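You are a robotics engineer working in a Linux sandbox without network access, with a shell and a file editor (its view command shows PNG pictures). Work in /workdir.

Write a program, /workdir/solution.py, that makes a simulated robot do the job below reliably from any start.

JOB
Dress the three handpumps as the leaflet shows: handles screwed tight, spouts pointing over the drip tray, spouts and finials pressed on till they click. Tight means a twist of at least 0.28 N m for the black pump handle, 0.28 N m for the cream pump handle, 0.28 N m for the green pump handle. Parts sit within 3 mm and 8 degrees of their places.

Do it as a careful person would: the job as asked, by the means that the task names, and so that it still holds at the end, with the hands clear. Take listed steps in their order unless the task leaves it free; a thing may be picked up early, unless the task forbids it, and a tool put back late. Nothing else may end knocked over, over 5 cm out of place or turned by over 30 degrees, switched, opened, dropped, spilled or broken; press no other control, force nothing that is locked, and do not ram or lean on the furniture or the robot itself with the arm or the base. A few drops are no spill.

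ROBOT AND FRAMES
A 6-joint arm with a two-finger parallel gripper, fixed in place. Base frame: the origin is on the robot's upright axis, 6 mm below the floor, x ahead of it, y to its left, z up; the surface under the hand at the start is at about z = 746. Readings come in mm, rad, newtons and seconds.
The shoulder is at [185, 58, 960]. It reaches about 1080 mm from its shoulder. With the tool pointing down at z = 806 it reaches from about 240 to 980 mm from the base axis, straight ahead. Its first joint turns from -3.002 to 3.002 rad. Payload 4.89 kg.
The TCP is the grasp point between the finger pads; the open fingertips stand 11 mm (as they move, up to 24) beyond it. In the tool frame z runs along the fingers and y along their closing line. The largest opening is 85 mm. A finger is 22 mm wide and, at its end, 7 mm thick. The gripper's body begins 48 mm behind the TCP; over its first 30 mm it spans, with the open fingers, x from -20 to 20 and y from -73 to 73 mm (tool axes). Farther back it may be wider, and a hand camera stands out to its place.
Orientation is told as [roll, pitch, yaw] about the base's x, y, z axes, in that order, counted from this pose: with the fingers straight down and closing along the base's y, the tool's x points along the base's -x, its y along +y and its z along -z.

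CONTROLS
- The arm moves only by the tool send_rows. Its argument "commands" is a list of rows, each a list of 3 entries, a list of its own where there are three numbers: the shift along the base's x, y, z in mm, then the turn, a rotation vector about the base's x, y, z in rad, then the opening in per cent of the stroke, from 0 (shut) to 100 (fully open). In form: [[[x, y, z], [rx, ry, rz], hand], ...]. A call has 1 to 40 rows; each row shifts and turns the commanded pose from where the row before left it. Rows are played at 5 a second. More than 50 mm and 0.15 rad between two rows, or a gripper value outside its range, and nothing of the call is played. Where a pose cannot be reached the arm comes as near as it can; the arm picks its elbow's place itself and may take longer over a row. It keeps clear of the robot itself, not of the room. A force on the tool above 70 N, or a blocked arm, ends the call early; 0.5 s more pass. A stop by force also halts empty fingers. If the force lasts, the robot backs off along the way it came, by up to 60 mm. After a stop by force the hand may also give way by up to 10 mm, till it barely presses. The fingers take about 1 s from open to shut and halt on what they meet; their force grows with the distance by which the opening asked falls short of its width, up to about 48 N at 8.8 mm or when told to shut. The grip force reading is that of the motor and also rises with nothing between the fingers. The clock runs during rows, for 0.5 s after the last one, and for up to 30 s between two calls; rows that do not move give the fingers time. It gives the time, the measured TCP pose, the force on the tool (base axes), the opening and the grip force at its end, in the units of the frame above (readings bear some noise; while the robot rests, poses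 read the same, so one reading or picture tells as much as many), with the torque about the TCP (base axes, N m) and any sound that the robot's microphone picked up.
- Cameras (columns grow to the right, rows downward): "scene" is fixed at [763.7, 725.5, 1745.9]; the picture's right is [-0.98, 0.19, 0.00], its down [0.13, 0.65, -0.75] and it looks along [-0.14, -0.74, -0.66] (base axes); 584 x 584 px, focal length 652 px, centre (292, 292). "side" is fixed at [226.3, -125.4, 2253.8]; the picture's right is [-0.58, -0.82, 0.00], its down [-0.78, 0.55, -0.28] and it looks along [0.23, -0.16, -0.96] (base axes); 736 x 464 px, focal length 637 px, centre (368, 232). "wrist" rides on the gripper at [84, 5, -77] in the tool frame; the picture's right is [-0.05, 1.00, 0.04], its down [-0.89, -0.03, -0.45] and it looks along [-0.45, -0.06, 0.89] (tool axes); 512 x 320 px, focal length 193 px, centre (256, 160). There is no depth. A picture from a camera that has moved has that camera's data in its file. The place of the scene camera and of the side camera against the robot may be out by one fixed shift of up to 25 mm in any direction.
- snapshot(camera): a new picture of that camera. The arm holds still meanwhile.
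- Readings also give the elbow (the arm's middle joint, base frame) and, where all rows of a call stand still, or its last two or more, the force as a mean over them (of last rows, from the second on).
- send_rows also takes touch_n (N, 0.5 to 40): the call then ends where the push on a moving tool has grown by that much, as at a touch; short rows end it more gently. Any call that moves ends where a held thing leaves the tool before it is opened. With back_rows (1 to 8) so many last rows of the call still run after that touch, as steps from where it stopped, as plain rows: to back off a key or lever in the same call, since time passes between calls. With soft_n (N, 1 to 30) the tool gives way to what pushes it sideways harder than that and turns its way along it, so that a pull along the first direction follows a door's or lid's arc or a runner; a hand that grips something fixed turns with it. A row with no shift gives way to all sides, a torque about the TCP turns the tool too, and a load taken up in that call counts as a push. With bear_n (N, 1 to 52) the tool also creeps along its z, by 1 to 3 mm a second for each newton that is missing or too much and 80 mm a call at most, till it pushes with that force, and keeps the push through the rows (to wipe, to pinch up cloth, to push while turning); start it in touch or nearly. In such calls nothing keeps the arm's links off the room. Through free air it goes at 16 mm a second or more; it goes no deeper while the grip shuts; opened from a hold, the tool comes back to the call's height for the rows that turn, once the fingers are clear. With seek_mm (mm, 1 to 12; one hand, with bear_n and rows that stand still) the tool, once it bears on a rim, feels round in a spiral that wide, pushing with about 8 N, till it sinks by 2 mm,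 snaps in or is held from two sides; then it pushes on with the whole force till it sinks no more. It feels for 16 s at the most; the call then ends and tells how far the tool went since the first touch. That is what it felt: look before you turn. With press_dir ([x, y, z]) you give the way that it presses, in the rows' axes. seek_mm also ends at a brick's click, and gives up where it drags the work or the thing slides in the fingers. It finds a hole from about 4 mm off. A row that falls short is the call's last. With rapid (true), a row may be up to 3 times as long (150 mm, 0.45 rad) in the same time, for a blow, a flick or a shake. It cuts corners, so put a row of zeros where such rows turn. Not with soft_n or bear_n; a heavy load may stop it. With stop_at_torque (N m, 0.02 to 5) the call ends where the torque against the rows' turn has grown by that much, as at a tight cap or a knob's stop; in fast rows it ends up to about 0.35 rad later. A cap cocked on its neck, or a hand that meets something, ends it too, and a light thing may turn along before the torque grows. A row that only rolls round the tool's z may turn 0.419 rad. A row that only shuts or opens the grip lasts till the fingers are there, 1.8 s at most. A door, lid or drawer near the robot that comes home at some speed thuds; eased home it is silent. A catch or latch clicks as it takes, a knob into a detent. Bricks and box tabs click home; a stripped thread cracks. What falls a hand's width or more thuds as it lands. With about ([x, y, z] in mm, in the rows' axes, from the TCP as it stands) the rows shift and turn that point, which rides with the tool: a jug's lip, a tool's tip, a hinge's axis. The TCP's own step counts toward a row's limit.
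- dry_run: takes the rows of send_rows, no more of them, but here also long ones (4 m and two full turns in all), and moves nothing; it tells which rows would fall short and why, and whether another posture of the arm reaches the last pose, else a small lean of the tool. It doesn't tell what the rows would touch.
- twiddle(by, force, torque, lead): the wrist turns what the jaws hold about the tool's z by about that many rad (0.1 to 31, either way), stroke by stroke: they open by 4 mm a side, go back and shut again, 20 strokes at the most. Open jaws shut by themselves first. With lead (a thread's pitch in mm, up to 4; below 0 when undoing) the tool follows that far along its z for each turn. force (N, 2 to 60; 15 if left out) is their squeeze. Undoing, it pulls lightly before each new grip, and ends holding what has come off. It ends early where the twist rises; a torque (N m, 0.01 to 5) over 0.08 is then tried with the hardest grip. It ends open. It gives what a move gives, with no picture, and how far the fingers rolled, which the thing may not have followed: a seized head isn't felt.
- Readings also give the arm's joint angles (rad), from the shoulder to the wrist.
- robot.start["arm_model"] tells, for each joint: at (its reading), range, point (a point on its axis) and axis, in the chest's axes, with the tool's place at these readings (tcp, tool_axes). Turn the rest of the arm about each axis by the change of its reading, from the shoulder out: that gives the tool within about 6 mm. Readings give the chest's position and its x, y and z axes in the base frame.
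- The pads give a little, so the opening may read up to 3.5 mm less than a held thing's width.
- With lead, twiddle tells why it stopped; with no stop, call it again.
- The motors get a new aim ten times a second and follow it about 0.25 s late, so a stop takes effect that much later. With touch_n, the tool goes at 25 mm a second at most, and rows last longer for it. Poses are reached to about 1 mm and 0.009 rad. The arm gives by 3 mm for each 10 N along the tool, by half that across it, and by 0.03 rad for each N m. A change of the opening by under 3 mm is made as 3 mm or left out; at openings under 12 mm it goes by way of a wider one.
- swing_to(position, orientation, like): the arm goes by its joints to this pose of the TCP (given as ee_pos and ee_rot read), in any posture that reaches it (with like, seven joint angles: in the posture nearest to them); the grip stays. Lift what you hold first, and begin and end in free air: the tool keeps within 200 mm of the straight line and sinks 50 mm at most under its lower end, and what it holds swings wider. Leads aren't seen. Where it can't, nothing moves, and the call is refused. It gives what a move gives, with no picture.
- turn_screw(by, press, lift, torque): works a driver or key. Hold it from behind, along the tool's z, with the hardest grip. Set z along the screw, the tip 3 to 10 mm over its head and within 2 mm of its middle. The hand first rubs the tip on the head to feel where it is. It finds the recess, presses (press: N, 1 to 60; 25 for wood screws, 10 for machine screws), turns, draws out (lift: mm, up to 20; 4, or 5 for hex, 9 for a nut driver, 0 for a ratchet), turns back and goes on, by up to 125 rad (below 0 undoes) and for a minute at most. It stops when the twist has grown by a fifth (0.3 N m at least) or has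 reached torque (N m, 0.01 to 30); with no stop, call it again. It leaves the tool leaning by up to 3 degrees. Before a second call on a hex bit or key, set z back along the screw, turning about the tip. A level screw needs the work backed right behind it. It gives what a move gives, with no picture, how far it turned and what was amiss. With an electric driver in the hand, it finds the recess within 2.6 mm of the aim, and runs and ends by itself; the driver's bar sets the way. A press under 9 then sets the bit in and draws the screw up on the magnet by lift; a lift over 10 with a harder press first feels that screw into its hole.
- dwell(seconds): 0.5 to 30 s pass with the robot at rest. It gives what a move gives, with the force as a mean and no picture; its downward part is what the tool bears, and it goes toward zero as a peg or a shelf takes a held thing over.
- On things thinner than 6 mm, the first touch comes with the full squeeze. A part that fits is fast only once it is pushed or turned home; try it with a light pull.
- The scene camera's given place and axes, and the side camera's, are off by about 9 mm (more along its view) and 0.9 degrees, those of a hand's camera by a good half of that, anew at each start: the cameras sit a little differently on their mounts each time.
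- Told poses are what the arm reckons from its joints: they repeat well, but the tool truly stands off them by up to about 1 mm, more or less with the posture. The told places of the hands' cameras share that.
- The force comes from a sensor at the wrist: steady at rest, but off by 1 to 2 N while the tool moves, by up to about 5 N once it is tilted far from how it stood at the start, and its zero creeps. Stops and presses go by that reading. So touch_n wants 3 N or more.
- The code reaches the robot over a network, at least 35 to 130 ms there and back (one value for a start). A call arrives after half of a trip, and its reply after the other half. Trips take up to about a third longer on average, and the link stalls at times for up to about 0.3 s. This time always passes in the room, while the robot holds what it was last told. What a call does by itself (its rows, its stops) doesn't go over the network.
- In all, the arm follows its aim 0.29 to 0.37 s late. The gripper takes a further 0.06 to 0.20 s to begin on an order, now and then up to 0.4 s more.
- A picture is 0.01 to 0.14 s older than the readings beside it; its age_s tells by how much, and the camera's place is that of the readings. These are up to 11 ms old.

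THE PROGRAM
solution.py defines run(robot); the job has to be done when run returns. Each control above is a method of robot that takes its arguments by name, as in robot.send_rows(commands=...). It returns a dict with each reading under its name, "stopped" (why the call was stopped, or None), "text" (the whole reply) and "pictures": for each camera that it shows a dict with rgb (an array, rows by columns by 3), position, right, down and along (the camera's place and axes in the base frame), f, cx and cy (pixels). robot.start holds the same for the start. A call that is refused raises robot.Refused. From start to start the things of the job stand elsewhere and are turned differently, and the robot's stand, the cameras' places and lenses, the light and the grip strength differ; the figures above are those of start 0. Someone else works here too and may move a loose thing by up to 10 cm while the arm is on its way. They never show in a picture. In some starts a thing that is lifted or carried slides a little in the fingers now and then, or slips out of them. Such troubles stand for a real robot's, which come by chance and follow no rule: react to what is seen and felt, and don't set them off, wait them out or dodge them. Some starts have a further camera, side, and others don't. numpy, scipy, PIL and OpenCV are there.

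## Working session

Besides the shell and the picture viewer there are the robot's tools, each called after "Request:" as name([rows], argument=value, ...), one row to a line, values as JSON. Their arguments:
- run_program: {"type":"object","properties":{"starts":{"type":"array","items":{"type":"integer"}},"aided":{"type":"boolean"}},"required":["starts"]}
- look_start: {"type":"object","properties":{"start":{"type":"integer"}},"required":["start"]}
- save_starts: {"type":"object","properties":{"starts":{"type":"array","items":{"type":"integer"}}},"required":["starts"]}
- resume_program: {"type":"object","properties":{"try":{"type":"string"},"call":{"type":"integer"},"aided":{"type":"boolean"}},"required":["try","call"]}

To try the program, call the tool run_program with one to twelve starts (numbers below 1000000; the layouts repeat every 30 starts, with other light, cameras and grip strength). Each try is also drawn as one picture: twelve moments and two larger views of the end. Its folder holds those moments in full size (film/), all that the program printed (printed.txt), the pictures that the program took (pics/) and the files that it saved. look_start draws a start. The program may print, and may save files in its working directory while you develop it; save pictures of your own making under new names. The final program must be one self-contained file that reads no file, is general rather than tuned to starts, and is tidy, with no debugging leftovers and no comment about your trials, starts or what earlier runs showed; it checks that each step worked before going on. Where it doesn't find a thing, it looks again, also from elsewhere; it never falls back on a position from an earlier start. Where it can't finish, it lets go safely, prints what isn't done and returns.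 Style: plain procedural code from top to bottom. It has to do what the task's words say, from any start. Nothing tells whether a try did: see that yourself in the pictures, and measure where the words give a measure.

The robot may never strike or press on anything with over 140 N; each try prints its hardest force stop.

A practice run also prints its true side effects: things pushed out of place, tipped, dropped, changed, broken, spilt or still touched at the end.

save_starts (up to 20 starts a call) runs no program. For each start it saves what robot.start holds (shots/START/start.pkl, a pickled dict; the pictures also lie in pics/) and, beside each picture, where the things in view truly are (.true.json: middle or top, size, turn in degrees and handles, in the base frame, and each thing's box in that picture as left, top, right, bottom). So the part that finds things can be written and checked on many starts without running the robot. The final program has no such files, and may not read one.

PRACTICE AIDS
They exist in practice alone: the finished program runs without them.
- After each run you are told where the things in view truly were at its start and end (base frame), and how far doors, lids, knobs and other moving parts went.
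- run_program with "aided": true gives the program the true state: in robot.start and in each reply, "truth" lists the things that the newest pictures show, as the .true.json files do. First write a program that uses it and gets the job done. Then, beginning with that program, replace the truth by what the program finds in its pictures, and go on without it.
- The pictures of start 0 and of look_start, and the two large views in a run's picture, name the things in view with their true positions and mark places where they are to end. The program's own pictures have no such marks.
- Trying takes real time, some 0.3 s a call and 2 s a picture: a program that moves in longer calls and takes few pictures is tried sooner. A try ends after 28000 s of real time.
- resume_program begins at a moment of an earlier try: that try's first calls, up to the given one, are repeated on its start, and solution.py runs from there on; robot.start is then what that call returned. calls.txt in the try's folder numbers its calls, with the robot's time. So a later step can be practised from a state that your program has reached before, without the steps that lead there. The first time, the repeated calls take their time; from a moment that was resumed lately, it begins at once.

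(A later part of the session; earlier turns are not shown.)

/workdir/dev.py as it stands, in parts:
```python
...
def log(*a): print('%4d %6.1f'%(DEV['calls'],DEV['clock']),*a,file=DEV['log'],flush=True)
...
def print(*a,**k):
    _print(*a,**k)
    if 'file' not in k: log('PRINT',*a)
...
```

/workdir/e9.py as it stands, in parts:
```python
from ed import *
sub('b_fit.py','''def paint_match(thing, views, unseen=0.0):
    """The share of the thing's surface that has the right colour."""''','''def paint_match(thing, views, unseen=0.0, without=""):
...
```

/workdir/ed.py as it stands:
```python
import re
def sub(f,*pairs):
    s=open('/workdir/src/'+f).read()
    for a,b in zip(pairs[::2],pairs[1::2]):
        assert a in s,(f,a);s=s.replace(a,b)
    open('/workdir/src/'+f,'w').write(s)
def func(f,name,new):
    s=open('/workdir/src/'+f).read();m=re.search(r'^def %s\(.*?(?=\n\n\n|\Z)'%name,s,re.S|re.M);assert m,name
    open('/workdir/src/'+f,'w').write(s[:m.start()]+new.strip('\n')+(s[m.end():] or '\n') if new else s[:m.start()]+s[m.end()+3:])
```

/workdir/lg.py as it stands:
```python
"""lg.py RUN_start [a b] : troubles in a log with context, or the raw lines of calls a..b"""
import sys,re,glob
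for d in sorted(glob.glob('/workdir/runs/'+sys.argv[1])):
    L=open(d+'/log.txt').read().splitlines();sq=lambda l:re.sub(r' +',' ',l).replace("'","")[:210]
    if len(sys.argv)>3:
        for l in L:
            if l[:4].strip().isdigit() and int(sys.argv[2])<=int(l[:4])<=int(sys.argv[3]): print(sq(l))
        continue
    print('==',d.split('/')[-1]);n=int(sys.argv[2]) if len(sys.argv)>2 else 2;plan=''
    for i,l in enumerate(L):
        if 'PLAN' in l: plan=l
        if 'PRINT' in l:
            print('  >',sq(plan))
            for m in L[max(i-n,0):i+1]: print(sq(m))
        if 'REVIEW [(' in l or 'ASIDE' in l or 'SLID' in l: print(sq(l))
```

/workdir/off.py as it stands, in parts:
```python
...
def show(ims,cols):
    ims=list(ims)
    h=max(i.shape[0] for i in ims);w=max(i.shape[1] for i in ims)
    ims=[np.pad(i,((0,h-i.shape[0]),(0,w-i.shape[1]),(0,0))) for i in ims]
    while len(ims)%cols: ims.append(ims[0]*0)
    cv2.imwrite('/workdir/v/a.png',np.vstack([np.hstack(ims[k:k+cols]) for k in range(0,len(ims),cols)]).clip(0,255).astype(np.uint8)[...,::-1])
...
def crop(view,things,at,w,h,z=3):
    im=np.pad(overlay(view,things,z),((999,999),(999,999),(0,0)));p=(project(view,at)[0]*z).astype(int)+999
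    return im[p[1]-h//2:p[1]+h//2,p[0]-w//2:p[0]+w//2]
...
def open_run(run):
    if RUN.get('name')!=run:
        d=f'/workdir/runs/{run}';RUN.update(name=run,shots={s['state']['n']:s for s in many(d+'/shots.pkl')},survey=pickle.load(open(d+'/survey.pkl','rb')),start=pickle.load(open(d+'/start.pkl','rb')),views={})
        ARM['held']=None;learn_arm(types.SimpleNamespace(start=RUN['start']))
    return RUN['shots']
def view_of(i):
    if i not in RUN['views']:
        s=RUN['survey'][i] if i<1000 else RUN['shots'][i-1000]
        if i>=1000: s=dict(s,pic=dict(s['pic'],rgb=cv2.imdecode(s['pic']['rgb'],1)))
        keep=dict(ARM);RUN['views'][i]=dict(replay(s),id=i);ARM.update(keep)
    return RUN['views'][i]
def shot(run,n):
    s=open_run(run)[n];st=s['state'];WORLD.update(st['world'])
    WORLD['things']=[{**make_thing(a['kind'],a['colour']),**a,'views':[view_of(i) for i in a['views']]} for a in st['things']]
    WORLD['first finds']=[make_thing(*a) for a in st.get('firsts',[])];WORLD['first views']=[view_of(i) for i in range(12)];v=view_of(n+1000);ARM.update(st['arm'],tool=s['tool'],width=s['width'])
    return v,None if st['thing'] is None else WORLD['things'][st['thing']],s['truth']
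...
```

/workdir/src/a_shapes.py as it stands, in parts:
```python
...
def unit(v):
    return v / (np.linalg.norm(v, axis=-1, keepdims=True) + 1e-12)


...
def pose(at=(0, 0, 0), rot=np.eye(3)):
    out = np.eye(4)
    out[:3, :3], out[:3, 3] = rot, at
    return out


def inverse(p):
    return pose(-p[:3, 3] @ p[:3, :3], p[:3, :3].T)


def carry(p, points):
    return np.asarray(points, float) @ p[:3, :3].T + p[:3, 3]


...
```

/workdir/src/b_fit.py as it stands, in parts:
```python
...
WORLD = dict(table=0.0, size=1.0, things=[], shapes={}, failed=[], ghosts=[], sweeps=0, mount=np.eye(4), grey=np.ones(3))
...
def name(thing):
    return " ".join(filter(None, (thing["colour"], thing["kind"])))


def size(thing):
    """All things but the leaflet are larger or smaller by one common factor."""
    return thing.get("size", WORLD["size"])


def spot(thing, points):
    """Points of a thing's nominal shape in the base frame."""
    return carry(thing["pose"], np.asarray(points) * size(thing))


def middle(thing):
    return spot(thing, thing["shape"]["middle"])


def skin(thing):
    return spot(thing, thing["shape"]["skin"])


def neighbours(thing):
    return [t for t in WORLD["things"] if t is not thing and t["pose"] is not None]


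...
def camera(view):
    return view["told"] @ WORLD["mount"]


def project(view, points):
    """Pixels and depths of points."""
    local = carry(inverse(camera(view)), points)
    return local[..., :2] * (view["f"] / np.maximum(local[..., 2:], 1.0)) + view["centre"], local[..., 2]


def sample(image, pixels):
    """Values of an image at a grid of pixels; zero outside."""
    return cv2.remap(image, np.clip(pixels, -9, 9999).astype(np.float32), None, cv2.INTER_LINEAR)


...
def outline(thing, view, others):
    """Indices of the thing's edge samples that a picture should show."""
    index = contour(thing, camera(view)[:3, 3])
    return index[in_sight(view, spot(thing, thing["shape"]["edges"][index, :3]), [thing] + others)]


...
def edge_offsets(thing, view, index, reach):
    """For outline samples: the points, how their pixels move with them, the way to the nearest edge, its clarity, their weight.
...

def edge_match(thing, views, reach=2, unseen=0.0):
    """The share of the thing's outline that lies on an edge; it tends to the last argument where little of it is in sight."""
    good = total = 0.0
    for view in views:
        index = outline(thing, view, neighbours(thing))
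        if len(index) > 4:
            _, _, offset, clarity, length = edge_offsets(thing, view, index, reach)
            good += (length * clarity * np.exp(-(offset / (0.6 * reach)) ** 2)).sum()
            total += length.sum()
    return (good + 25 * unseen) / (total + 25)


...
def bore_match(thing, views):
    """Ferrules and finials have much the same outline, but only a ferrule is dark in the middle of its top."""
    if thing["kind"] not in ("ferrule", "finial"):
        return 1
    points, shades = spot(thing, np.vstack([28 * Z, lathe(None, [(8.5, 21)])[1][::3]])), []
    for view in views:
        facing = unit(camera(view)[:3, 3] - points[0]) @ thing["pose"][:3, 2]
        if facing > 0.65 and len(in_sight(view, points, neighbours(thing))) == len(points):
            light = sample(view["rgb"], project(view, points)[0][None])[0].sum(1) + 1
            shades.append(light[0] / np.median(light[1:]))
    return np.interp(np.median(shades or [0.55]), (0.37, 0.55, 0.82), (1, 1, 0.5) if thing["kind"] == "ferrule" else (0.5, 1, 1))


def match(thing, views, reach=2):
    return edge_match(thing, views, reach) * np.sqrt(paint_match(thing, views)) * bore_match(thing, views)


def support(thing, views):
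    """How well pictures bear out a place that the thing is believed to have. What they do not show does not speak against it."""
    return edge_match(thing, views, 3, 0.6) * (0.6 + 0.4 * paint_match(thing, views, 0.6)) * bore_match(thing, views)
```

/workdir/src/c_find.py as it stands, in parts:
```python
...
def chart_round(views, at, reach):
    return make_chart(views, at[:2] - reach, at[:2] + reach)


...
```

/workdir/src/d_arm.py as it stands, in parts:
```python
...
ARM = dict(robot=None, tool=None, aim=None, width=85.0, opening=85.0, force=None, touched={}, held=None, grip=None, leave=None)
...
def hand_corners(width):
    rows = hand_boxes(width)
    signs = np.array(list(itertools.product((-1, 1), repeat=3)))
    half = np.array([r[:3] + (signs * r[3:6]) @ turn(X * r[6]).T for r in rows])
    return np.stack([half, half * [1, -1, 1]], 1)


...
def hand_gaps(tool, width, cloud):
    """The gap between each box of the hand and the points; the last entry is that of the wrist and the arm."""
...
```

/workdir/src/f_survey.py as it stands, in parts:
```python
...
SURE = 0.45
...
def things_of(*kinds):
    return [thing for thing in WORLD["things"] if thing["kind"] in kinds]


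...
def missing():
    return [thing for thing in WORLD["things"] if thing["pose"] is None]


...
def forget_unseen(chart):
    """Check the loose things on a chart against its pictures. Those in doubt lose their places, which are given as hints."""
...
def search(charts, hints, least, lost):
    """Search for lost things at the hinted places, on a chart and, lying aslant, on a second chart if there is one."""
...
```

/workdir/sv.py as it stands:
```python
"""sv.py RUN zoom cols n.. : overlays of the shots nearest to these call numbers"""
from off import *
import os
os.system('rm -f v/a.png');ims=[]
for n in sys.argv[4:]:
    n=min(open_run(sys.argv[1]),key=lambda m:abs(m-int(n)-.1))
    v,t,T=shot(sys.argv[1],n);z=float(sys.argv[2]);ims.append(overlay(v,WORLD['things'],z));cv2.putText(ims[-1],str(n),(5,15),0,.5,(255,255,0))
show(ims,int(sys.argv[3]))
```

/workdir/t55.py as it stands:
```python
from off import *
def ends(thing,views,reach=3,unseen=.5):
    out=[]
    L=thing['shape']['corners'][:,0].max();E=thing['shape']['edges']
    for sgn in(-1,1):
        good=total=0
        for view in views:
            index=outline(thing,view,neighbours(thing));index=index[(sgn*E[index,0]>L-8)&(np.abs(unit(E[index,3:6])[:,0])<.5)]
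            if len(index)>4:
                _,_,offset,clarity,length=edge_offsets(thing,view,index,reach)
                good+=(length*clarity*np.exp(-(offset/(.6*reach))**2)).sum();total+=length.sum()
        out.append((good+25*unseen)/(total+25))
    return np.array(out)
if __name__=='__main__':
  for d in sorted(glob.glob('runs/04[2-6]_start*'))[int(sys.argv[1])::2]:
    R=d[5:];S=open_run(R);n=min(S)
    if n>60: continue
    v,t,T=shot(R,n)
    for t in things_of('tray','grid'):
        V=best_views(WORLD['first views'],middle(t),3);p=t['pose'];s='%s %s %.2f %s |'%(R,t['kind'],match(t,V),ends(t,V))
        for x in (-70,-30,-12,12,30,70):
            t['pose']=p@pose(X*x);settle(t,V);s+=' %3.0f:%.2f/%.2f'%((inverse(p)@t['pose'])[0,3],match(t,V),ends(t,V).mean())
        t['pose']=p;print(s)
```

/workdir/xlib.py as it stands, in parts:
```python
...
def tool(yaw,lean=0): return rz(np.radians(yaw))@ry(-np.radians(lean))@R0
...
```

```bash
cd /workdir && export OMP_NUM_THREADS=1 OPENBLAS_NUM_THREADS=1 && cat > t56.py <<'E'
from t55 import *
for d in sorted(glob.glob('runs/04[2-6]_start*'))[int(sys.argv[1])::2]:
    R=d[5:];S=open_run(R)
    for kind in('tray','grid'):
        ns=[n for n in sorted(S) if S[n]['state']['tag'] and S[n]['state']['things'][S[n]['state']['thing']]['kind']==kind][-6:]
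        s='%s %s '%(R,kind)
        for n in ns:
            v,t,T=shot(R,n);p=t['pose'];s+='|'+S[n]['state']['tag'][0]
            for x in (0,-40,40):
                t['pose']=p@pose(X*x);s+=' %02d'%(100*ends(t,[v]).min())
        print(s)
E
python3 t56.py 0 > v/o0.txt 2>&1 & python3 t56.py 1 > v/o1.txt 2>&1; wait; cat v/o0.txt v/o1.txt | sort -k2,2 -s | cut -c10-160; python3 sv.py 046_start106 1 3 111 113 124 128 133 136
```

```text
87 grid |c 68 30 25|c 50 37 34|i 50 28 35|i 50 22 32|i 50 22 32|s 44 19 30
91 grid |c 70 22 19|c 50 33 22|i 50 34 23|i 50 31 22|i 43 33 25|s 44 29 19
93 grid |c 59 19 19|c 50 21 29|i 50 22 30|i 50 21 26|i 50 20 26|s 61 20 24
95 grid |c 66 19 18|c 59 19 39|i 69 20 36|i 66 19 33|i 69 19 34|s 43 18 23
100 grid |c 70 18 18|c 50 20 31|i 50 22 30|i 50 26 32|i 50 23 34|s 49 28 35
102 grid |c 68 29 19|c 50 28 35|i 50 31 36|i 50 36 27|i 50 20 26|s 34 22 33
104 grid |c 70 22 19|c 50 27 25|i 50 28 25|i 50 22 25|i 50 19 28|s 36 19 25
98 grid |c 74 30 18|c 50 27 30|i 50 23 27|i 50 21 34|i 50 21 37|s 48 18 29
102 grid 
105 grid |c 67 21 25|c 50 26 31|i 50 21 34|i 50 30 35|i 50 31 35|s 63 18 38
107 grid |c 67 18 18|c 50 19 22|i 50 22 21|i 50 23 30|i 50 19 30|s 71 18 31
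109 grid 
111 grid |c 69 21 19|c 50 24 22|i 50 19 20|i 50 20 30|i 50 19 31|s 29 19 34
89 grid |c 64 19 50|c 50 21 40|i 50 22 37|i 50 22 33|i 50 21 30|s 50 20 30
92 grid |c 62 18 19|c 50 19 24|i 50 21 27|i 50 19 27|i 50 19 28|s 30 18 30
94 grid |c 63 18 18|c 50 21 25|i 31 21 24|i 38 21 31|i 39 21 29|s 37 18 36
96 grid |c 63 18 39|c 50 20 35|i 50 20 33|i 50 20 31|i 50 21 28|s 54 19 37
101 grid |c 69 18 25|c 50 22 34|i 50 28 36|i 50 21 32|i 50 20 31|s 32 18 27
103 grid |c 50 19 31|c 50 20 30|i 50 20 31|i 50 26 25|i 50 25 27|s 50 25 26
97 grid |c 61 18 18|c 60 20 43|i 61 20 46|i 67 20 34|i 67 20 32|s 36 19 29
99 grid |c 62 18 39|c 50 19 21|i 50 20 21|i 50 20 31|i 50 23 31|s 46 20 40
102 grid 
106 grid |c 60 18 22|c 50 20 33|i 50 20 35|i 50 20 35|i 50 30 33|s 44 41 34
108 grid |c 58 19 22|c 50 22 30|i 50 21 31|i 50 23 29|i 50 22 30|s 31 19 39
110 grid |c 67 19 29|c 50 22 28|i 50 22 28|i 27 31 32|i 29 22 32|s 50 23 26
112 grid |c 56 24 18|c 50 22 21|i 50 22 23|i 50 30 23|i 50 31 24|s 37 25 21
87 tray |c 35 16 19|c 50 50 50|i 50 50 50|i 50 50 50|i 50 50 50|s 48 50 10
91 tray |c 50 38 13|c 50 50 50|i 50 50 50|i 50 50 50|i 50 50 50|s 50 41 16
93 tray |c 39 24 18|c 50 50 50|i 50 50 50|i 50 50 50|i 50 50 50|s 44 44 18
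95 tray |c 50 13 47|c 50 18 50|i 50 19 50|i 50 19 50|i 50 20 50|s 50 11 50
100 tray |c 47 34 15|c 50 42 50|i 50 50 50|i 50 50 50|i 50 50 50|s 50 50 20
102 tray |c 50 50 39|i 50 50 50|i 50 50 50|i 50 50 50|i 50 50 50|s 50 19 50
104 tray |c 45 50 13|c 50 50 50|i 50 50 50|i 50 50 50|i 50 50 50|s 50 50 25
98 tray |c 50 37 12|c 50 50 27|i 50 50 29|i 50 50 29|i 50 50 29|s 46 34 14
102 tray 
105 tray |c 50 41 18|c 50 49 50|i 50 50 50|i 50 50 50|i 50 50 50|s 50 48 42
107 tray |c 40 35 13|c 50 50 50|i 50 50 50|i 50 50 50|i 50 50 50|s 40 36 14
109 tray 
111 tray |c 46 40 27|c 50 50 50|i 50 50 50|i 50 50 50|i 50 50 50|s 41 35 29
89 tray |c 50 50 18|c 50 50 50|i 50 50 50|i 50 50 50|i 50 50 50|s 50 50 23
92 tray |c 49 41 21|c 50 50 50|i 50 50 50|i 50 50 50|i 50 50 50|s 46 41 18
94 tray |c 43 11 44|c 39 50 50|i 50 50 50|i 50 50 50|i 50 50 50|s 41 11 38
96 tray |c 50 27 14|c 50 50 50|i 50 50 50|i 50 50 50|i 50 50 50|s 47 50 18
101 tray |c 34 11 37|c 50 50 46|i 50 50 50|i 50 50 50|i 50 50 50|s 50 21 49
103 tray |c 50 36 13|c 39 33 50|i 50 50 50|i 50 50 50|i 50 50 50|s 50 50 23
97 tray |c 50 50 50|i 50 50 50|i 50 50 50|i 50 50 50|i 50 50 50|s 50 50 50
99 tray |c 50 50 14|c 50 50 50|i 50 50 50|i 50 50 50|i 50 50 50|s 50 50 11
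102 tray 
106 tray |c 48 49 10|c 50 50 11|i 50 50 13|i 50 50 13|i 50 50 13|s 50 46 09
108 tray |c 50 50 11|c 50 50 33|i 50 50 40|i 50 50 40|i 50 50 42|s 50 38 16
110 tray |c 48 33 12|c 50 50 50|i 50 50 50|i 50 50 50|i 50 50 50|s 50 50 18
112 tray |c 33 45 12|c 50 50 50|i 50 50 50|i 50 50 50|i 50 50 50|s 50 50 50
```

```bash
cd /workdir && export OMP_NUM_THREADS=1 OPENBLAS_NUM_THREADS=1 && cat > /tmp/e.py <<'E'
from ed import *
func('b_fit.py','edge_match','''def edge_match(thing, views, reach=2, unseen=0.0, among=None):
    """The share of the thing's outline, or of a choice among it, that lies on an edge; it tends to unseen where little is in sight."""
    good = total = 0.0
    for view in views:
        index = outline(thing, view, neighbours(thing))
        index = index if among is None else index[among[index]]
        if len(index) > 4:
            _, _, offset, clarity, length = edge_offsets(thing, view, index, reach)
            good += (length * clarity * np.exp(-(offset / (0.6 * reach)) ** 2)).sum()
            total += length.sum()
    return (good + 25 * unseen) / (total + 25)
''')
sub('b_fit.py','''    if thing["kind"] not in ("ferrule", "finial"):
        return 1
    points, shades''','''    points, shades''')
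sub('b_fit.py','''def match(thing, views, reach=2):''','''def ends_match(thing, views):
    """A tray or a grid that is shifted along its length looks much the same, but for its ends."""
    edges = thing["shape"]["edges"]
    across, half = np.abs(unit(edges[:, 3:6])[:, 0]) < 0.5, edges[:, 0].max()
    shown = min(edge_match(thing, views, 3, 0.5, across & (side * edges[:, 0] > half - 8)) for side in (-1, 1))
    return np.interp(shown, (0.12, 0.32), (0.65, 1))


def detail_match(thing, views):
    """A factor of up to 1 for the small features that tell a true place from a likely false one."""
    tests = dict(ferrule=bore_match, finial=bore_match, tray=ends_match, grid=ends_match)
    return tests[thing["kind"]](thing, views) if thing["kind"] in tests else 1


def match(thing, views, reach=2):''')
sub('b_fit.py','views)) * bore_match(thing, views)','views)) * detail_match(thing, views)')
sub('b_fit.py','views, 0.6)) * bore_match(thing, views)','views, 0.6)) * detail_match(thing, views)')
E
PYTHONPATH=. python3 /tmp/e.py
cat > t53.py <<'E'
from off import *
R='046_start106';S=open_run(R)
v,t,T=shot(R,122)
V=[view_of(n+1000) for n in (118,120,122)]
b=[t['pose'] for t in WORLD['things']]
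th=[t for t in WORLD['things'] if t.get('doubted')][0]
ch=chart_round(V,th['last'],240);t0=time.time()
h=forget_unseen(ch);print(time.time()-t0);search([ch],h,SURE,missing())
print([(name(t),t['pose'] is not None and middle(t).round(),round(float(t['score']),2)) for t,p in zip(WORLD['things'],b) if t['pose'] is not p])
for d in sorted(glob.glob('runs/04[23]_start*')):
    R=d[5:];S=open_run(R);ns=sorted(S)[-3:];shot(R,ns[-1]);V=[view_of(n+1000) for n in ns];print(R,[(round(float(support(t,V)),2),round(float(ends_match(t,V)),2)) for t in things_of('tray','grid')])
E
python3 t53.py;  grep -v '    \. ' runs/046_start110/log.txt | cut -c1-220 | sed -n '/FILL finial/,$p' | head -70
```

```text
0.10134053230285645
[('tray', array([ 326., -394.,  758.]), 0.62)]
042_start87 [(0.56, 1.0), (0.63, 1.0)]
042_start89 [(0.59, 1.0), (0.63, 1.0)]
042_start91 [(0.57, 1.0), (0.66, 1.0)]
042_start92 [(0.61, 1.0), (0.63, 1.0)]
042_start93 [(0.52, 1.0), (0.65, 1.0)]
042_start94 [(0.62, 1.0), (0.62, 1.0)]
042_start95 [(0.56, 1.0), (0.69, 1.0)]
042_start96 [(0.57, 1.0), (0.67, 1.0)]
043_start100 [(0.5, 1.0), (0.59, 1.0)]
043_start101 [(0.6, 1.0), (0.66, 1.0)]
043_start102 [(0.56, 1.0), (0.63, 1.0)]
043_start103 [(0.55, 1.0), (0.61, 1.0)]
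043_start104 [(0.58, 1.0), (0.68, 1.0)]
043_start97 [(0.56, 1.0), (0.66, 1.0)]
043_start98 [(0.6, 1.0), (0.64, 1.0)]
043_start99 [(0.64, 1.0), (0.68, 1.0)]
 778 2135.3 FILL finial (-110, 0, 273.6)
 778 2135.3 PLAN finial seat c0 0/0 hold (0, 0, 8) open 43/41 r 713 cpu 1
 781 2143.3 check finial moved(tool) [ 0.7 -0.1 -0. ] [ 0. -0. -0.] edge 0.75 paint 0.93 
 783 2148.1 check finial moved(tool) [ 0.1  0.1 -0. ] [-0. -0. -0.] edge 0.76 paint 0.95 
 790 2159.0 PRINT Trouble: INJECTED drop of finial 39 mm 26 deg.
 807 2195.8 REVIEW [('finial', [688.0, 38.0, 743.0], 0.47)]
 807 2195.8 PLAN finial seat c0 0/0 hold (0, 0, 8) open 43/41 r 523 cpu 6
 809 2208.7 check finial moved(tool) [ 0.2 -0.4  0. ] [ 0. -0. -0.] edge 0.76 paint 0.93 TRUE-est(tool) [0.7 0.4 0.2] tilt 0/0 yaw 57
 811 2213.6 check finial moved(tool) [ 0.   0.1 -0. ] [ 0. -0. -0.] edge 0.75 paint 0.96 TRUE-est(tool) [0.7 0.3 0.2] tilt 0/0 yaw 57
 817 2223.2 PRINT Trouble: INJECTED drop of finial 56 mm 29 deg.
 826 2241.6 REVIEW [('finial', [524.0, 168.0, 745.0], 0.56)]
 826 2241.6 PLAN finial seat c1 12-/12- hold (0, 0, 8) open 43/41 r 819 cpu 7
 828 2254.3 check finial moved(tool) [ 0.2 -0.   0. ] [ 0. -0.  0.] edge 0.71 paint 0.92 TRUE-est(tool) [0.1 0.9 0.2] tilt 0/0 yaw -63
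 832 2261.3 check finial moved(tool) [0.1 0.2 0. ] [ 0. -0.  0.] edge 0.72 paint 0.94 TRUE-est(tool) [-0.   0.7  0.2] tilt 0/0 yaw -63
 837 2267.7 inhand finial moved(tool) [0. 0. 0.] [0. 0. 0.] edge 0.73 paint 0.89 TRUE-est(tool) [-0.5  0.3 -0. ] tilt 0/0 yaw -63
 840 2273.6 inhand finial moved(tool) [0. 0. 0.] [-0. -0. -0.] edge 0.60 paint 0.93 TRUE-est(tool) [ 0.3 -0.2  0.4] tilt 0/0 yaw -63
 842 2275.7 inhand finial moved(tool) [ 0. -0.  0.] [-0.  0.  0.] edge 0.68 paint 0.93 TRUE-est(tool) [ 0.5 -0.2  0. ] tilt 0/0 yaw -63
 844 2279.3 INSERTED finial [ 0.1 -0.2  1. ] [ 0.1 -0.1 -0.1]
 850 2286.9 stayed finial moved(tool) [0. 0. 0.] [0. 0. 0.] edge 0.77 paint 0.94 TRUE-est(tool) [ 0.1 -0.1  0. ] tilt 0/0 yaw -63
 850 2286.9 FILL finial (0, 0, 273.6)
 850 2286.9 PLAN finial seat c11 51-/46 hold (0, 0, 8) open 43/41 r 490 cpu 6
 853 2298.2 check finial moved(tool) [-0.8 -0.3  1.3] [ 2.2  3.  -2.3] edge 0.62 paint 0.88 TRUE-est(tool) [-0.8 -0.6 -0.8] tilt 98/100 yaw 14
 855 2303.0 check finial moved(tool) [-1.  -0.1 -0.1] [ 0.9 -3.8 -0.9] edge 0.72 paint 0.95 TRUE-est(tool) [ 0.2 -0.6 -0.7] tilt 98/96 yaw 13
 860 2309.3 inhand finial moved(tool) [0. 0. 0.] [0. 0. 0.] edge 0.70 paint 0.92 TRUE-est(tool) [ 0.4 -0.4 -0.8] tilt 98/96 yaw 13
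 863 2317.9 SLID finial [-2.4 -0.   1.9] TRUE-est(tool) [ 2.4 -0.  -2.5] tilt 2/0 yaw -59
 863 2317.9 inhand finial moved(tool) [-2.4 -0.   1.9] [-0.  0.  0.] edge 0.68 paint 0.86 TRUE-est(tool) [ 2.4 -0.  -2.5] tilt 2/0 yaw -59
 866 2328.2 SLID finial [ 2.4  0.  -1.9] TRUE-est(tool) [ 0.6  0.  -0.9] tilt 1/0 yaw -63
 866 2328.2 inhand finial moved(tool) [ 2.4  0.  -1.9] [ 0. -0. -0.] edge 0.66 paint 0.91 TRUE-est(tool) [ 0.6  0.  -0.9] tilt 1/0 yaw -63
 868 2331.0 inhand finial moved(tool) [0. 0. 0.] [-0. -0. -0.] edge 0.63 paint 0.93 TRUE-est(tool) [ 0.9 -0.1 -0.6] tilt 1/0 yaw -63
 870 2333.0 inhand finial moved(tool) [-0. -0. -0.] [ 0. -0. -0.] edge 0.68 paint 0.93 TRUE-est(tool) [ 0.5 -0.5 -0.6] tilt 1/0 yaw -63
 874 2343.5 INSERTED finial [-1.8 -0.3  1. ] [-0.2 -0.5 -0.8]
 880 2351.0 stayed finial moved(tool) [0. 0. 0.] [0. 0. 0.] edge 0.68 paint 0.93 TRUE-est(tool) [-0.4 -0.3  0.4] tilt 0/0 yaw -64
 880 2351.0 FILL finial (110, 0, 273.6)
 880 2351.0 PLAN finial seat c13 58-/42 hold (0, 0, 8) open 43/41 r 625 cpu 4
 884 2366.1 check finial moved(tool) [ 0.6 -0.4 -0.7] [ 2.8  2.6 -2.6] edge 0.58 paint 0.91 
 885 2371.0 PRINT Trouble: the hand met something on its way down to the finial.
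 902 2410.5 REVIEW []
 902 2410.5 PLAN finial seat c14 45/57- hold (0, 0, 8) open 34/41 r 626 cpu 5
 904 2422.8 check finial moved(tool) [ 1.  -0.1  0.8] [-1.1  0.4 -1.7] edge 0.67 paint 0.94 
 905 2429.9 PRINT Trouble: the hand met something on its way down to the finial.
 952 2539.6 REVIEW [('finial', [688.0, 39.0, 749.0], 0.51)]
 952 2539.6 PLAN finial seat c4 24-/4 hold (0, 0, 8) open 34/41 r 626 cpu 3
 954 2549.2 check finial moved(tool) [-0.1 -0.1 -0.2] [-1.   2.2  0.1] edge 0.68 paint 0.84 
 957 2561.1 check finial moved(tool) [-0.  -0.1 -0.1] [ 0.1  1.9 -0. ] edge 0.48 paint 0.69 
 957 2561.1 PRINT Trouble: the finial is not where it was.
 966 2582.7 REVIEW []
 966 2582.7 PLAN finial seat c5 14/20- hold (0, 0, 8) open 43/41 r 628 cpu 4
 968 2594.5 check finial moved(tool) [ 0.2 -0.2 -0.2] [-1.5 -3.5 -0.5] edge 0.52 paint 0.95 
 971 2603.9 check finial moved(tool) [ 0.  -0.1 -0.1] [ 0.2 -1.4  0.1] edge 0.47 paint 0.96 
 971 2603.9 PRINT Trouble: the finial is not where it was.
 980 2621.3 REVIEW []
 980 2621.3 PLAN finial seat c7 24-/12 hold (0, 0, 8) open 34/41 r 627 cpu 6
 982 2632.9 check finial moved(tool) [ 0.  -0.2  0.1] [-1.3 -2.1  0.3] edge 0.64 paint 0.90 
 985 2641.2 check finial moved(tool) [-0.  -0.1  0. ] [ 0.3 -1.  -0. ] edge 0.48 paint 0.66 
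 990 2647.6 inhand finial moved(tool) [0. 0. 0.] [0. 0. 0.] edge 0.54 paint 0.57 
 994 2660.7 inhand finial moved(tool) [-0.  0.  0.] [ 0. -0.  0.] edge 0.59 paint 0.65 
 996 2662.5 inhand finial moved(tool) [-0.  0. -0.] [0. 0. 0.] edge 0.63 paint 0.67 
1006 2706.4 inhand finial moved(tool) [-0. -0.  0.] [-0. -0. -0.] edge 0.67 paint 0.69 
1013 2730.8 inhand finial moved(tool) [-0.  0. -0.] [-0. -0.  0.] edge 0.64 paint 0.66 
1022 2774.3 INSERTED finial [-5.9  7.4 26.4] [-0.3  0.2  0.1]
1022 2774.3 PRINT Trouble: the finial did not go into its seat.
1025 2779.9 inhand finial moved(tool) [ 0. -0. -0.] [ 0. -0. -0.] edge 0.60 paint 0.64 
1030 2789.5 stayed finial moved(tool) [0. 0. 0.] [0. 0. 0.] edge 0.65 paint 0.79 
1037 2803.9 REVIEW []
1037 2803.9 PLAN finial seat c0 0/0 hold (0, 0, 8) open 43/41 r 622 cpu 0
1039 2810.1 check finial moved(tool) [-0.9  0.1  0. ] [0. 0. 0.] edge 0.64 paint 0.93 
1041 2814.7 check finial moved(tool) [-0.1 -0.2 -0. ] [0. 0. 0.] edge 0.61 paint 0.93 
1046 2821.3 inhand finial moved(tool) [0. 0. 0.] [0. 0. 0.] edge 0.56 paint 0.89 
1049 2826.8 inhand finial moved(tool) [ 0. -0.  0.] [ 0. -0.  0.] edge 0.55 paint 0.92 
1051 2828.7 inhand finial moved(tool) [-0.  0. -0.] [-0. -0.  0.] edge 0.57 paint 0.93 
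```

```bash
cd /workdir && export OMP_NUM_THREADS=1 OPENBLAS_NUM_THREADS=1 && grep -v '    \. ' runs/046_start110/log.txt | cut -c1-160 | sed -n '/^1051/,$p' | grep -v 'PLAN False' | head -24; cat > t53.py <<'E'
from off import *
R='046_start110';S=open_run(R);ims=[]
print([n for n in S if 790<n<812 or 884<n<904])
for n in (884,904,954,957,971,990,1039,1046):
    v,t,T=shot(R,n);ims.append(crop(v,[t],middle(t),300,300,3));print(n,t['pose'][:3,2],middle(t))
v,t,T=shot(R,884)
ims+=[crop(w,[t],middle(t),300,300,7) for w in t['views'][:4]]
show(ims,4)
E
python3 t53.py
```

```text
1051 2828.7 inhand finial moved(tool) [-0.  0. -0.] [-0. -0.  0.] edge 0.57 paint 0.93 
1062 2867.6 inhand finial moved(tool) [0. 0. 0.] [-0. -0. -0.] edge 0.58 paint 0.94 
1071 2888.4 inhand finial moved(tool) [-0.  0. -0.] [ 0. -0.  0.] edge 0.61 paint 0.95 
1077 2908.5 INSERTED finial [-14.6   0.4  -1.2] [0.1 0.3 0.3]
1088 2923.4 stayed finial moved(tool) [0. 0. 0.] [0. 0. 0.] edge 0.31 paint 0.14 
1088 2923.4 PRINT Trouble: the finial is not where it was put.
1133 3028.0 REVIEW [('finial', None, 0.26)]
1133 3028.0 PRINT Trouble: no such part lies where the hand can take it.
1178 3141.9 REVIEW [('finial', None, 0.23)]
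1178 3141.9 PRINT Trouble: no such part lies where the hand can take it.
1216 3229.0 REVIEW [('finial', None, 0.23)]
1216 3229.0 PRINT Trouble: no such part lies where the hand can take it.
1260 3345.8 REVIEW [('finial', None, 0.21)]
1260 3345.8 PRINT Trouble: no such part lies where the hand can take it.
1298 3432.9 REVIEW [('finial', None, 0.21)]
1298 3432.9 PRINT Trouble: no such part lies where the hand can take it.
1336 3523.4 REVIEW [('finial', None, 0.21)]
1336 3523.4 PRINT Trouble: no such part lies where the hand can take it.
1374 3616.7 REVIEW [('finial', None, 0.21)]
1374 3616.7 PRINT Trouble: no such part lies where the hand can take it.
1412 3706.5 REVIEW [('finial', None, 0.21)]
1412 3706.5 PRINT Trouble: no such part lies where the hand can take it.
1418 3729.7 INSPECT [('tray', 0.6), ('grid', 0.63), ('spout', 0.52), ('spout', 0.48), ('spout', 0.56), ('collar', 0.62), ('collar', 0.58), ('collar', 0.57), ('r
1419 3735.1 PRINT Not done: finial.
[795, 797, 799, 801, 803, 805, 807, 809, 811, 890, 892, 894, 896, 898, 900, 902]
884 [-0.54  0.82 -0.18] [688.33  37.68 742.58]
904 [-0.6   0.77 -0.2 ] [688.72  38.21 743.63]
954 [-0.35  0.32  0.88] [688.17  38.81 748.91]
957 [-0.37  0.36  0.86] [688.15  38.99 749.05]
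971 [-0.44  0.41  0.8 ] [687.97  38.9  749.29]
990 [-0.37  0.4   0.84] [688.18  39.03 778.97]
1039 [ 0. -0.  1.] [ 570.18 -356.07  746.2 ]
1046 [0. 0. 1.] [ 570.89 -355.89  776.4 ]
```

View /workdir/v/a.png

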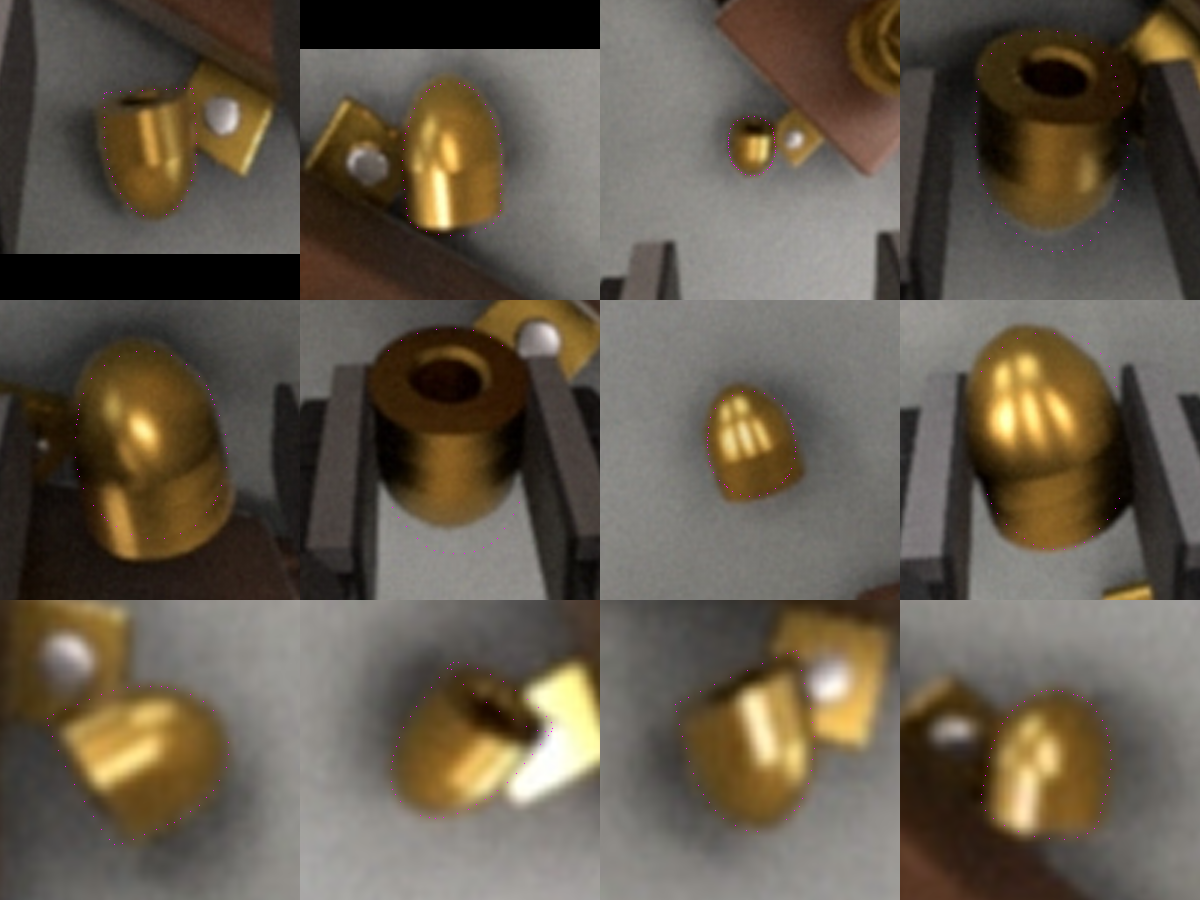

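```bash
cd /workdir && export OMP_NUM_THREADS=1 OPENBLAS_NUM_THREADS=1 && sed -n '/^def box/,/^def make_shape/p' src/a_shapes.py | grep -n -A9 'def box\|plinth'; cat > t57.py <<'E'
from off import *
ims=[]
for R in ['046_start110','046_start105','046_start106','046_start107','046_start108','046_start111']:
    S=open_run(R);shot(R,min(S));P=things_of('plinth')[0]
    g=np.mgrid[-100:201:.75,-230:231:.75][::-1].transpose(1,2,0);pts=spot(P,np.dstack([g,0*g[...,0]+2]))
    V=[view_of(i) for i in range(12)];best=np.zeros(g.shape[:2])-9;im=np.zeros(g.shape[:2]+(3,))
    out=np.sign(g[...,0])[...,None]*P['pose'][:3,0]
    for v in V:
        px=project(v,pts)[0];w=(unit(camera(v)[:3,3]-pts)*unit(Z+.3*out)).sum(-1)*sample(v['free'],px);m=w>best;best[m]=w[m];im[m]=sample(v['rgb'],px)[m]
    im[(np.abs(g[...,0]%50)<.75)&(g[...,1]%6<2)|(np.abs(g[...,1]%50)<.75)&(g[...,0]%6<2)]=(0,255,0);ims.append(im);print(R,WORLD['size'])
show(ims,2)
E
python3 t57.py
```

```text
1:def box(colour, xs, ys, zs):
2-    return colour, np.array(list(itertools.product(xs, ys, zs)), float), True
3-
4-
5-def lathe(colour, profile, x=0, y=0, creased=True):
6-    """A round solid from (radius, height) pairs."""
7-    a = np.arange(24) * np.pi / 12
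8-    return colour, np.vstack([np.c_[x + r * np.cos(a), y + r * np.sin(a), z + 0 * a] for r, z in profile]), creased
9-
10-
--
25:    if kind == "plinth":
26-        out = [box("varnish", (-167.7, 167.7), (-38.3, 75.3), (0.7, 27)), box("varnish", (-156, 156), (85, 156.5), (0, 4))]
27-        out += walls("varnish", 156.7, 36, 5.5, (0, 14), 120.8)
28-        for x in PUMPS:
29-            out += [lathe("brass", [(17.8, 28), (17.9, 71.5), (16, 73.3)], x), box("steel", (x - 6.5, x + 6.5), (-6.5, 6.5), (72.5, 89)),
30-                    lathe("steel", [(4.9, 89), (4.9, 133)], x), lathe("brass", [(11.8, 28), (12, 48)], x, 55),
31-                    lathe("hole", [(5, 47.9), (5, 48.1)], x, 55)]
32-        return out + [box("brass", (k * 167, k * 191), (-11.7, 11.7), (0, 3)) for k in (-1, 1)]
33-    if kind == "spout rack":
34-        return [box("wood", (-136.5, 187.5), (-25, 25), (0, 12))] + [lathe("wood", [(13, 12), (13, 32)], x) for x in PUMPS]
046_start110 1.02628598267695
046_start105 1.0483384971985288
046_start106 0.9685934402430046
046_start107 0.9986152961525051
046_start108 0.9323189667024093
046_start111 1.0607538447668743
```

```bash
cd /workdir && export OMP_NUM_THREADS=1 OPENBLAS_NUM_THREADS=1 && python3 lg.py 046_start110 883 887 | cut -c1-220; python3 lg.py 046_start110 903 907 | cut -c1-220; cat > t53.py <<'E'
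from off import *
import re
R='046_start110';S=open_run(R);ims=[]
L=open('runs/'+R+'/log.txt').read()
for n in (884,904):
    v,t,T=shot(R,n);P=things_of('plinth')[0]
    p=eval(re.search(r'\n *%d .*? p (\[.*?\])'%(n+1),L).group(1));tool=pose(p,ARM['tool'][:3,:3])
    C=carry(inverse(P['pose']),carry(tool,hand_corners(ARM['width'])))/size(P)
    print(n,'finial in plinth',carry(inverse(P['pose']),middle(t))/size(P),'tool z',tool[:3,2])
    for k in (0,1): c=C[k].reshape(-1,3);print(c[np.argsort(c[:,2])[:4]])
    for o in neighbours(None):
        g=hand_gaps(tool,ARM['width'],skin(o))
        if g.min()<12: print(name(o),g.round(1))
for n in (884,904,990,957):
    v,t,T=shot(R,n);P=things_of('plinth')[0];ims.append(crop(v,[P],spot(P,(-179,0,3)) if np.linalg.norm(spot(P,(-179,0,3))-middle(t))<99 else spot(P,(179,0,3)),500,400,5))
show(ims,2)
E
python3 t53.py; sed -n '/^def hand_boxes/,/^def hand_points/p' src/d_arm.py;  sed -n '/^def hand_gaps/,/^$/p' src/d_arm.py
```

```text
 883 2366.1 . (4, array([0., 0., 0.])) p [683.3, 44.7, 843.0] F [-1.1, -0.2, 4.5] T [0.52, 0.28, 0.15] w 41.7 
 884 2366.1 check finial moved(tool) [ 0.6 -0.4 -0.7] [ 2.8 2.6 -2.6] edge 0.58 paint 0.91 
 885 2371.0 . (20, array([ -0.3, 1. , -87.3])) {touch_n: 6} p [683.1, 45.5, 758.3] F [-0.8, -0.5, 4.9] T [0.49, 0.33, 0.15] w 41.7 stopped in row 20: the force on the tool changed by as much as was asked; t 
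 885 2371.0 PRINT Trouble: the hand met something on its way down to the finial.
 886 2372.1 . (2, array([0., 0., 0.])) p [683.1, 45.4, 758.3] F [-1.0, -0.2, 4.9] T [0.53, 0.35, 0.14] w 41.7 
 887 2374.1 . (6, array([ 0., 0., 45.])) p [682.8, 45.4, 803.0] F [-0.9, -0.4, 3.7] T [0.44, 0.27, 0.14] w 41.7 
 903 2422.8 . (19, array([-27. , -21.4, -87.7])) p [684.9, 43.7, 903.4] F [-0.2, 0.4, 3.1] T [0.25, 0.21, 0.0] w 34.4 
 904 2422.8 check finial moved(tool) [ 1. -0.1 0.8] [-1.1 0.4 -1.7] edge 0.67 paint 0.94 
 905 2429.9 . (32, array([ -0.7, -0.1, -146.1])) {touch_n: 6} p [684.7, 43.9, 761.5] F [-1.1, 1.2, 3.5] T [0.28, 0.2, 0.04] w 34.4 stopped in row 32: the force on the tool changed by as much as was asked; t 
 905 2429.9 PRINT Trouble: the hand met something on its way down to the finial.
 906 2431.0 . (2, array([0., 0., 0.])) p [684.8, 43.7, 761.8] F [-0.5, 0.4, 3.7] T [0.28, 0.22, 0.03] w 34.4 
 907 2433.0 . (6, array([ 0., 0., 45.])) p [684.8, 43.5, 806.7] F [-0.8, 0.1, 2.8] T [0.25, 0.14, 0.05] w 34.4 
884 finial in plinth [-200.39   11.56   10.97] tool z [ 0.47 -0.71 -0.53]
[[-182.49   -9.11    5.63]
 [-186.26   -3.43    5.66]
 [-208.77   30.4     5.81]
 [-212.55   36.08    5.83]]
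[[-181.85  -15.73   11.6 ]
 [-185.09  -10.87   11.62]
 [-215.15   34.32   11.83]
 [-218.39   39.19   11.85]]
plinth [ 5.9  8.2 33.3 26.8 26.4 35.  35.  35.  35.  35.  26.3]
finial [ 8.2 15.3 26.  26.  35.  35.  35.  35.  35.  35.  26.3]
904 finial in plinth [-200.9    11.94   11.99] tool z [ 0.44 -0.56 -0.7 ]
[[-214.42   31.65    5.97]
 [-210.2    26.29    5.99]
 [-189.48   -0.06    6.06]
 [-185.26   -5.42    6.07]]
[[-219.42   35.18   12.5 ]
 [-215.8    30.58   12.51]
 [-186.64   -6.48   12.61]
 [-183.03  -11.08   12.62]]
plinth [ 6.   8.4 33.4 24.6 24.6 35.  35.  35.  35.  35.  78.7]
finial [ 4.3 11.4 24.6 24.5 35.  35.  35.  35.  35.  35.  78.7]
def hand_boxes(width):
    """The half of the hand at y > 0: rows of middle, half sizes and turn about x, in the tool frame."""
    h, tip = width / 2, fingertip(width)
    rows = [(0, h + 3.5, tip - 19, 11, 3.5, 19, 0), (0, h + 10, tip - 22, 7.5, 3, 16, 0)]
    joints = np.array([(13, -77), (h + 6.5, tip - 44), (h + 25, tip - 46), (min(55 + h / 3, 62), -62 - 0.56 * h)])
    for a, b, half in zip(joints, joints[1:], (19.5, 14, 14)):
        rows.append((0, *(a + b) / 2, half, np.linalg.norm(b - a) / 2 + 5, 6.5, heading(b - a)))
    return np.array(rows + [(0, 0, -75, 16, 19, 26.5, 0), (0, 0, -85, 22, 50, 16, 0), (-42, 0, -103, 12, 20, 19, 0),
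                            (83, 0, -96, 18, 16, 20, 0), (52, 0, -115, 16, 7, 12, 0)])


def hand_corners(width):
    rows = hand_boxes(width)
    signs = np.array(list(itertools.product((-1, 1), repeat=3)))
    half = np.array([r[:3] + (signs * r[3:6]) @ turn(X * r[6]).T for r in rows])
    return np.stack([half, half * [1, -1, 1]], 1)


def arm_gap(tool, cloud):
    """The gap between the arm's links and the points or the table."""
    links, gaps = posture(tool)[2], []
    for a, b, thick in zip(links, links[1:], (51, 57, 57, 74, 85)):
        high = cloud[cloud[:, 2] > min(a[2], b[2]) - thick - 10]
        t = np.clip((high - a) @ (b - a) / ((b - a) @ (b - a)), 0, 1)
        gaps.append(np.linalg.norm(high - a - np.outer(t, b - a), axis=1).min(initial=min(a[2], b[2]) - WORLD["table"]) - thick)
    return min(gaps)


def hand_gaps(tool, width, cloud):
    """The gap between each box of the hand and the points; the last entry is that of the wrist and the arm."""
    local = (cloud - tool[:3, 3]) @ tool[:3, :3]
    wrist = np.hypot(np.maximum(np.hypot(local[:, 0], local[:, 1]) - 39, 0), np.maximum(np.abs(local[:, 2] + 200) - 102, 0)).min(initial=99)
    x, y, z = local[(np.abs(local - [22, 0, -50]) < [115, 110, 115]).all(1)].astype(np.float32).T
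    cx, cy, cz, hx, hy, hz, a = hand_boxes(width).astype(np.float32).T[..., None]
    y, z = np.abs(y) - cy, z - cz
    dx, dy, dz = np.abs(x - cx) - hx, np.abs(y * np.cos(a) + z * np.sin(a)) - hy, np.abs(z * np.cos(a) - y * np.sin(a)) - hz
    gaps = (np.sqrt(np.maximum(dx, 0) ** 2 + np.maximum(dy, 0) ** 2 + np.maximum(dz, 0) ** 2)
            + np.minimum(np.maximum(np.maximum(dx, dy), dz), 0))
    return np.append(gaps.min(1, initial=35), min(wrist, arm_gap(tool, cloud)))


def hand_pose(at, facing, lean=0.0):
    """The tool pointing down, its camera looking toward a heading, and the fingers leaning that way."""
    return pose(at, turn(Z * facing) @ turn(-Y * lean) @ np.diag([-1.0, 1.0, -1.0]))


def note(reply):
    """Take in the readings of a reply."""
    tool = pose(reply["ee_pos"], Rotation.from_euler("xyz", reply["ee_rot"]).as_matrix() @ np.diag([-1.0, 1.0, -1.0]))
    ARM.update(tool=tool, aim=tool, width=reply["grip_width"], force=np.array(reply["ft_force"]))
    if any(sound in str(reply.get("heard")) for sound in ("snap", "click")):
        ARM["touched"]["clicked"] = True
    if ARM["held"] is not None:
        ARM["held"]["pose"] = tool @ ARM["grip"]
        if "left the tool" in str(reply["stopped"]) or ARM["width"] < max(ARM["held"]["gripped"] - 12, 1):
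            thing, ARM["held"] = ARM["held"], None
            raise RuntimeError(f"the {name(thing)} slipped out of the fingers")
    return reply


def route(a, b, step=45):
    """Poses from a to b, one for each row, that go round the robot and keep the last joint within its range."""
    roll_a, roll_b = posture(a)[0][5], posture(b)[0][5]
    count = int(distance(a, b) / step) + 1
    while True:
        poses = [a]
        for t in np.arange(1, count + 1) / count:
            blend = a + t * (b - a)
            z = unit(blend[:3, 2])
            x = unit(np.cross(poses[-1][:3, 1], z))
            p = at_radius(pose(blend[:3, 3], np.stack([x, np.cross(z, x), z], 1)), radius_of(a[:3, 3]) * (1 - t) + radius_of(b[:3, 3]) * t)
            poses.append(rolled(p, roll_a + t * (roll_b - roll_a) - posture(p)[0][5]))
        excess = max(max(distance(p, q) / step, np.linalg.norm(turn_between(p, q)) / 0.145) for p, q in zip(poses, poses[1:]))
        if excess <= 1 or count > 200:
            return poses[1:]
        count = int(count * excess) + 1


def at_radius(p, radius):
    return shifted(p, (p[:3, 3] - ARM["base"]) * [1, 1, 0] * (radius / radius_of(p[:3, 3]) - 1))


def play(poses, **options):
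    """Send the tool through the poses. Gives the reason if it was stopped."""
    for k in range(0, len(poses), 40):
        chain = [ARM["aim"]] + poses[k:k + 40]
        rows = [[(q[:3, 3] - p[:3, 3]).round(3).tolist(), turn_between(p, q).round(5).tolist(), float(min(ARM["opening"] / 0.85, 100))]
                for p, q in zip(chain, chain[1:])]
        reply = note(ARM["robot"].send_rows(commands=rows, **options))
        if reply["stopped"] or "bear_n" in options:
            return reply["stopped"]
        leant = "leant on" in reply["text"] and chain[-1][2, 3] < chain[0][2, 3] - 1
        if not leant and distance(ARM["tool"], chain[-1]) > 6 + 0.6 * np.linalg.norm(ARM["force"]):
            return "fell short"
        ARM["aim"] = chain[-1]
        if leant:
            return "the arm touched something"
    return None


def move(target, step, **options):
    return play(route(ARM["aim"], target, step) + [target] * (1 if step < 20 else 4), **options)


def trim(target):
    """In free air, take out what is left between the measured pose and the target."""
    for _ in range(2):
        ARM["aim"] = ARM["tool"]
        if np.hypot(*(ARM["tool"] - target)[:2, 3]) > 0.6 or distance(ARM["tool"], target) > 1:
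            move(target, 5, touch_n=6)


def jaws(opening):
    ARM["opening"] = opening
    play([ARM["aim"]] * 2)


def weight():
    """The weight that the wrist feels at rest."""
    return -note(ARM["robot"].dwell(seconds=0.5))["ft_force"][2]


def mask_hand(view):
    """Mark the pixels of a picture that are free of the hand and of the picture's rim."""
    mask = np.pad(np.zeros(np.array(view["rgb"].shape[:2]) - 2, np.uint8), 1, constant_values=1)
    for pixels in project(view, view["hand"])[0]:
        cv2.fillConvexPoly(mask, cv2.convexHull(pixels.round().astype(np.int32)), 1)
    view["free"] = 1 - cv2.dilate(mask, np.ones((7, 7)))


def snap():
    """A picture from the hand's camera."""
    view = make_view(ARM["robot"].snapshot(camera="wrist")["pictures"]["wrist"])
    view["hand"] = carry(ARM["tool"], hand_corners(ARM["width"])[:6].reshape(-1, 8, 3))
    mask_hand(view)
    return view
def hand_gaps(tool, width, cloud):
    """The gap between each box of the hand and the points; the last entry is that of the wrist and the arm."""
    local = (cloud - tool[:3, 3]) @ tool[:3, :3]
    wrist = np.hypot(np.maximum(np.hypot(local[:, 0], local[:, 1]) - 39, 0), np.maximum(np.abs(local[:, 2] + 200) - 102, 0)).min(initial=99)
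    x, y, z = local[(np.abs(local - [22, 0, -50]) < [115, 110, 115]).all(1)].astype(np.float32).T
    cx, cy, cz, hx, hy, hz, a = hand_boxes(width).astype(np.float32).T[..., None]
    y, z = np.abs(y) - cy, z - cz
    dx, dy, dz = np.abs(x - cx) - hx, np.abs(y * np.cos(a) + z * np.sin(a)) - hy, np.abs(z * np.cos(a) - y * np.sin(a)) - hz
    gaps = (np.sqrt(np.maximum(dx, 0) ** 2 + np.maximum(dy, 0) ** 2 + np.maximum(dz, 0) ** 2)
            + np.minimum(np.maximum(np.maximum(dx, dy), dz), 0))
    return np.append(gaps.min(1, initial=35), min(wrist, arm_gap(tool, cloud)))
```

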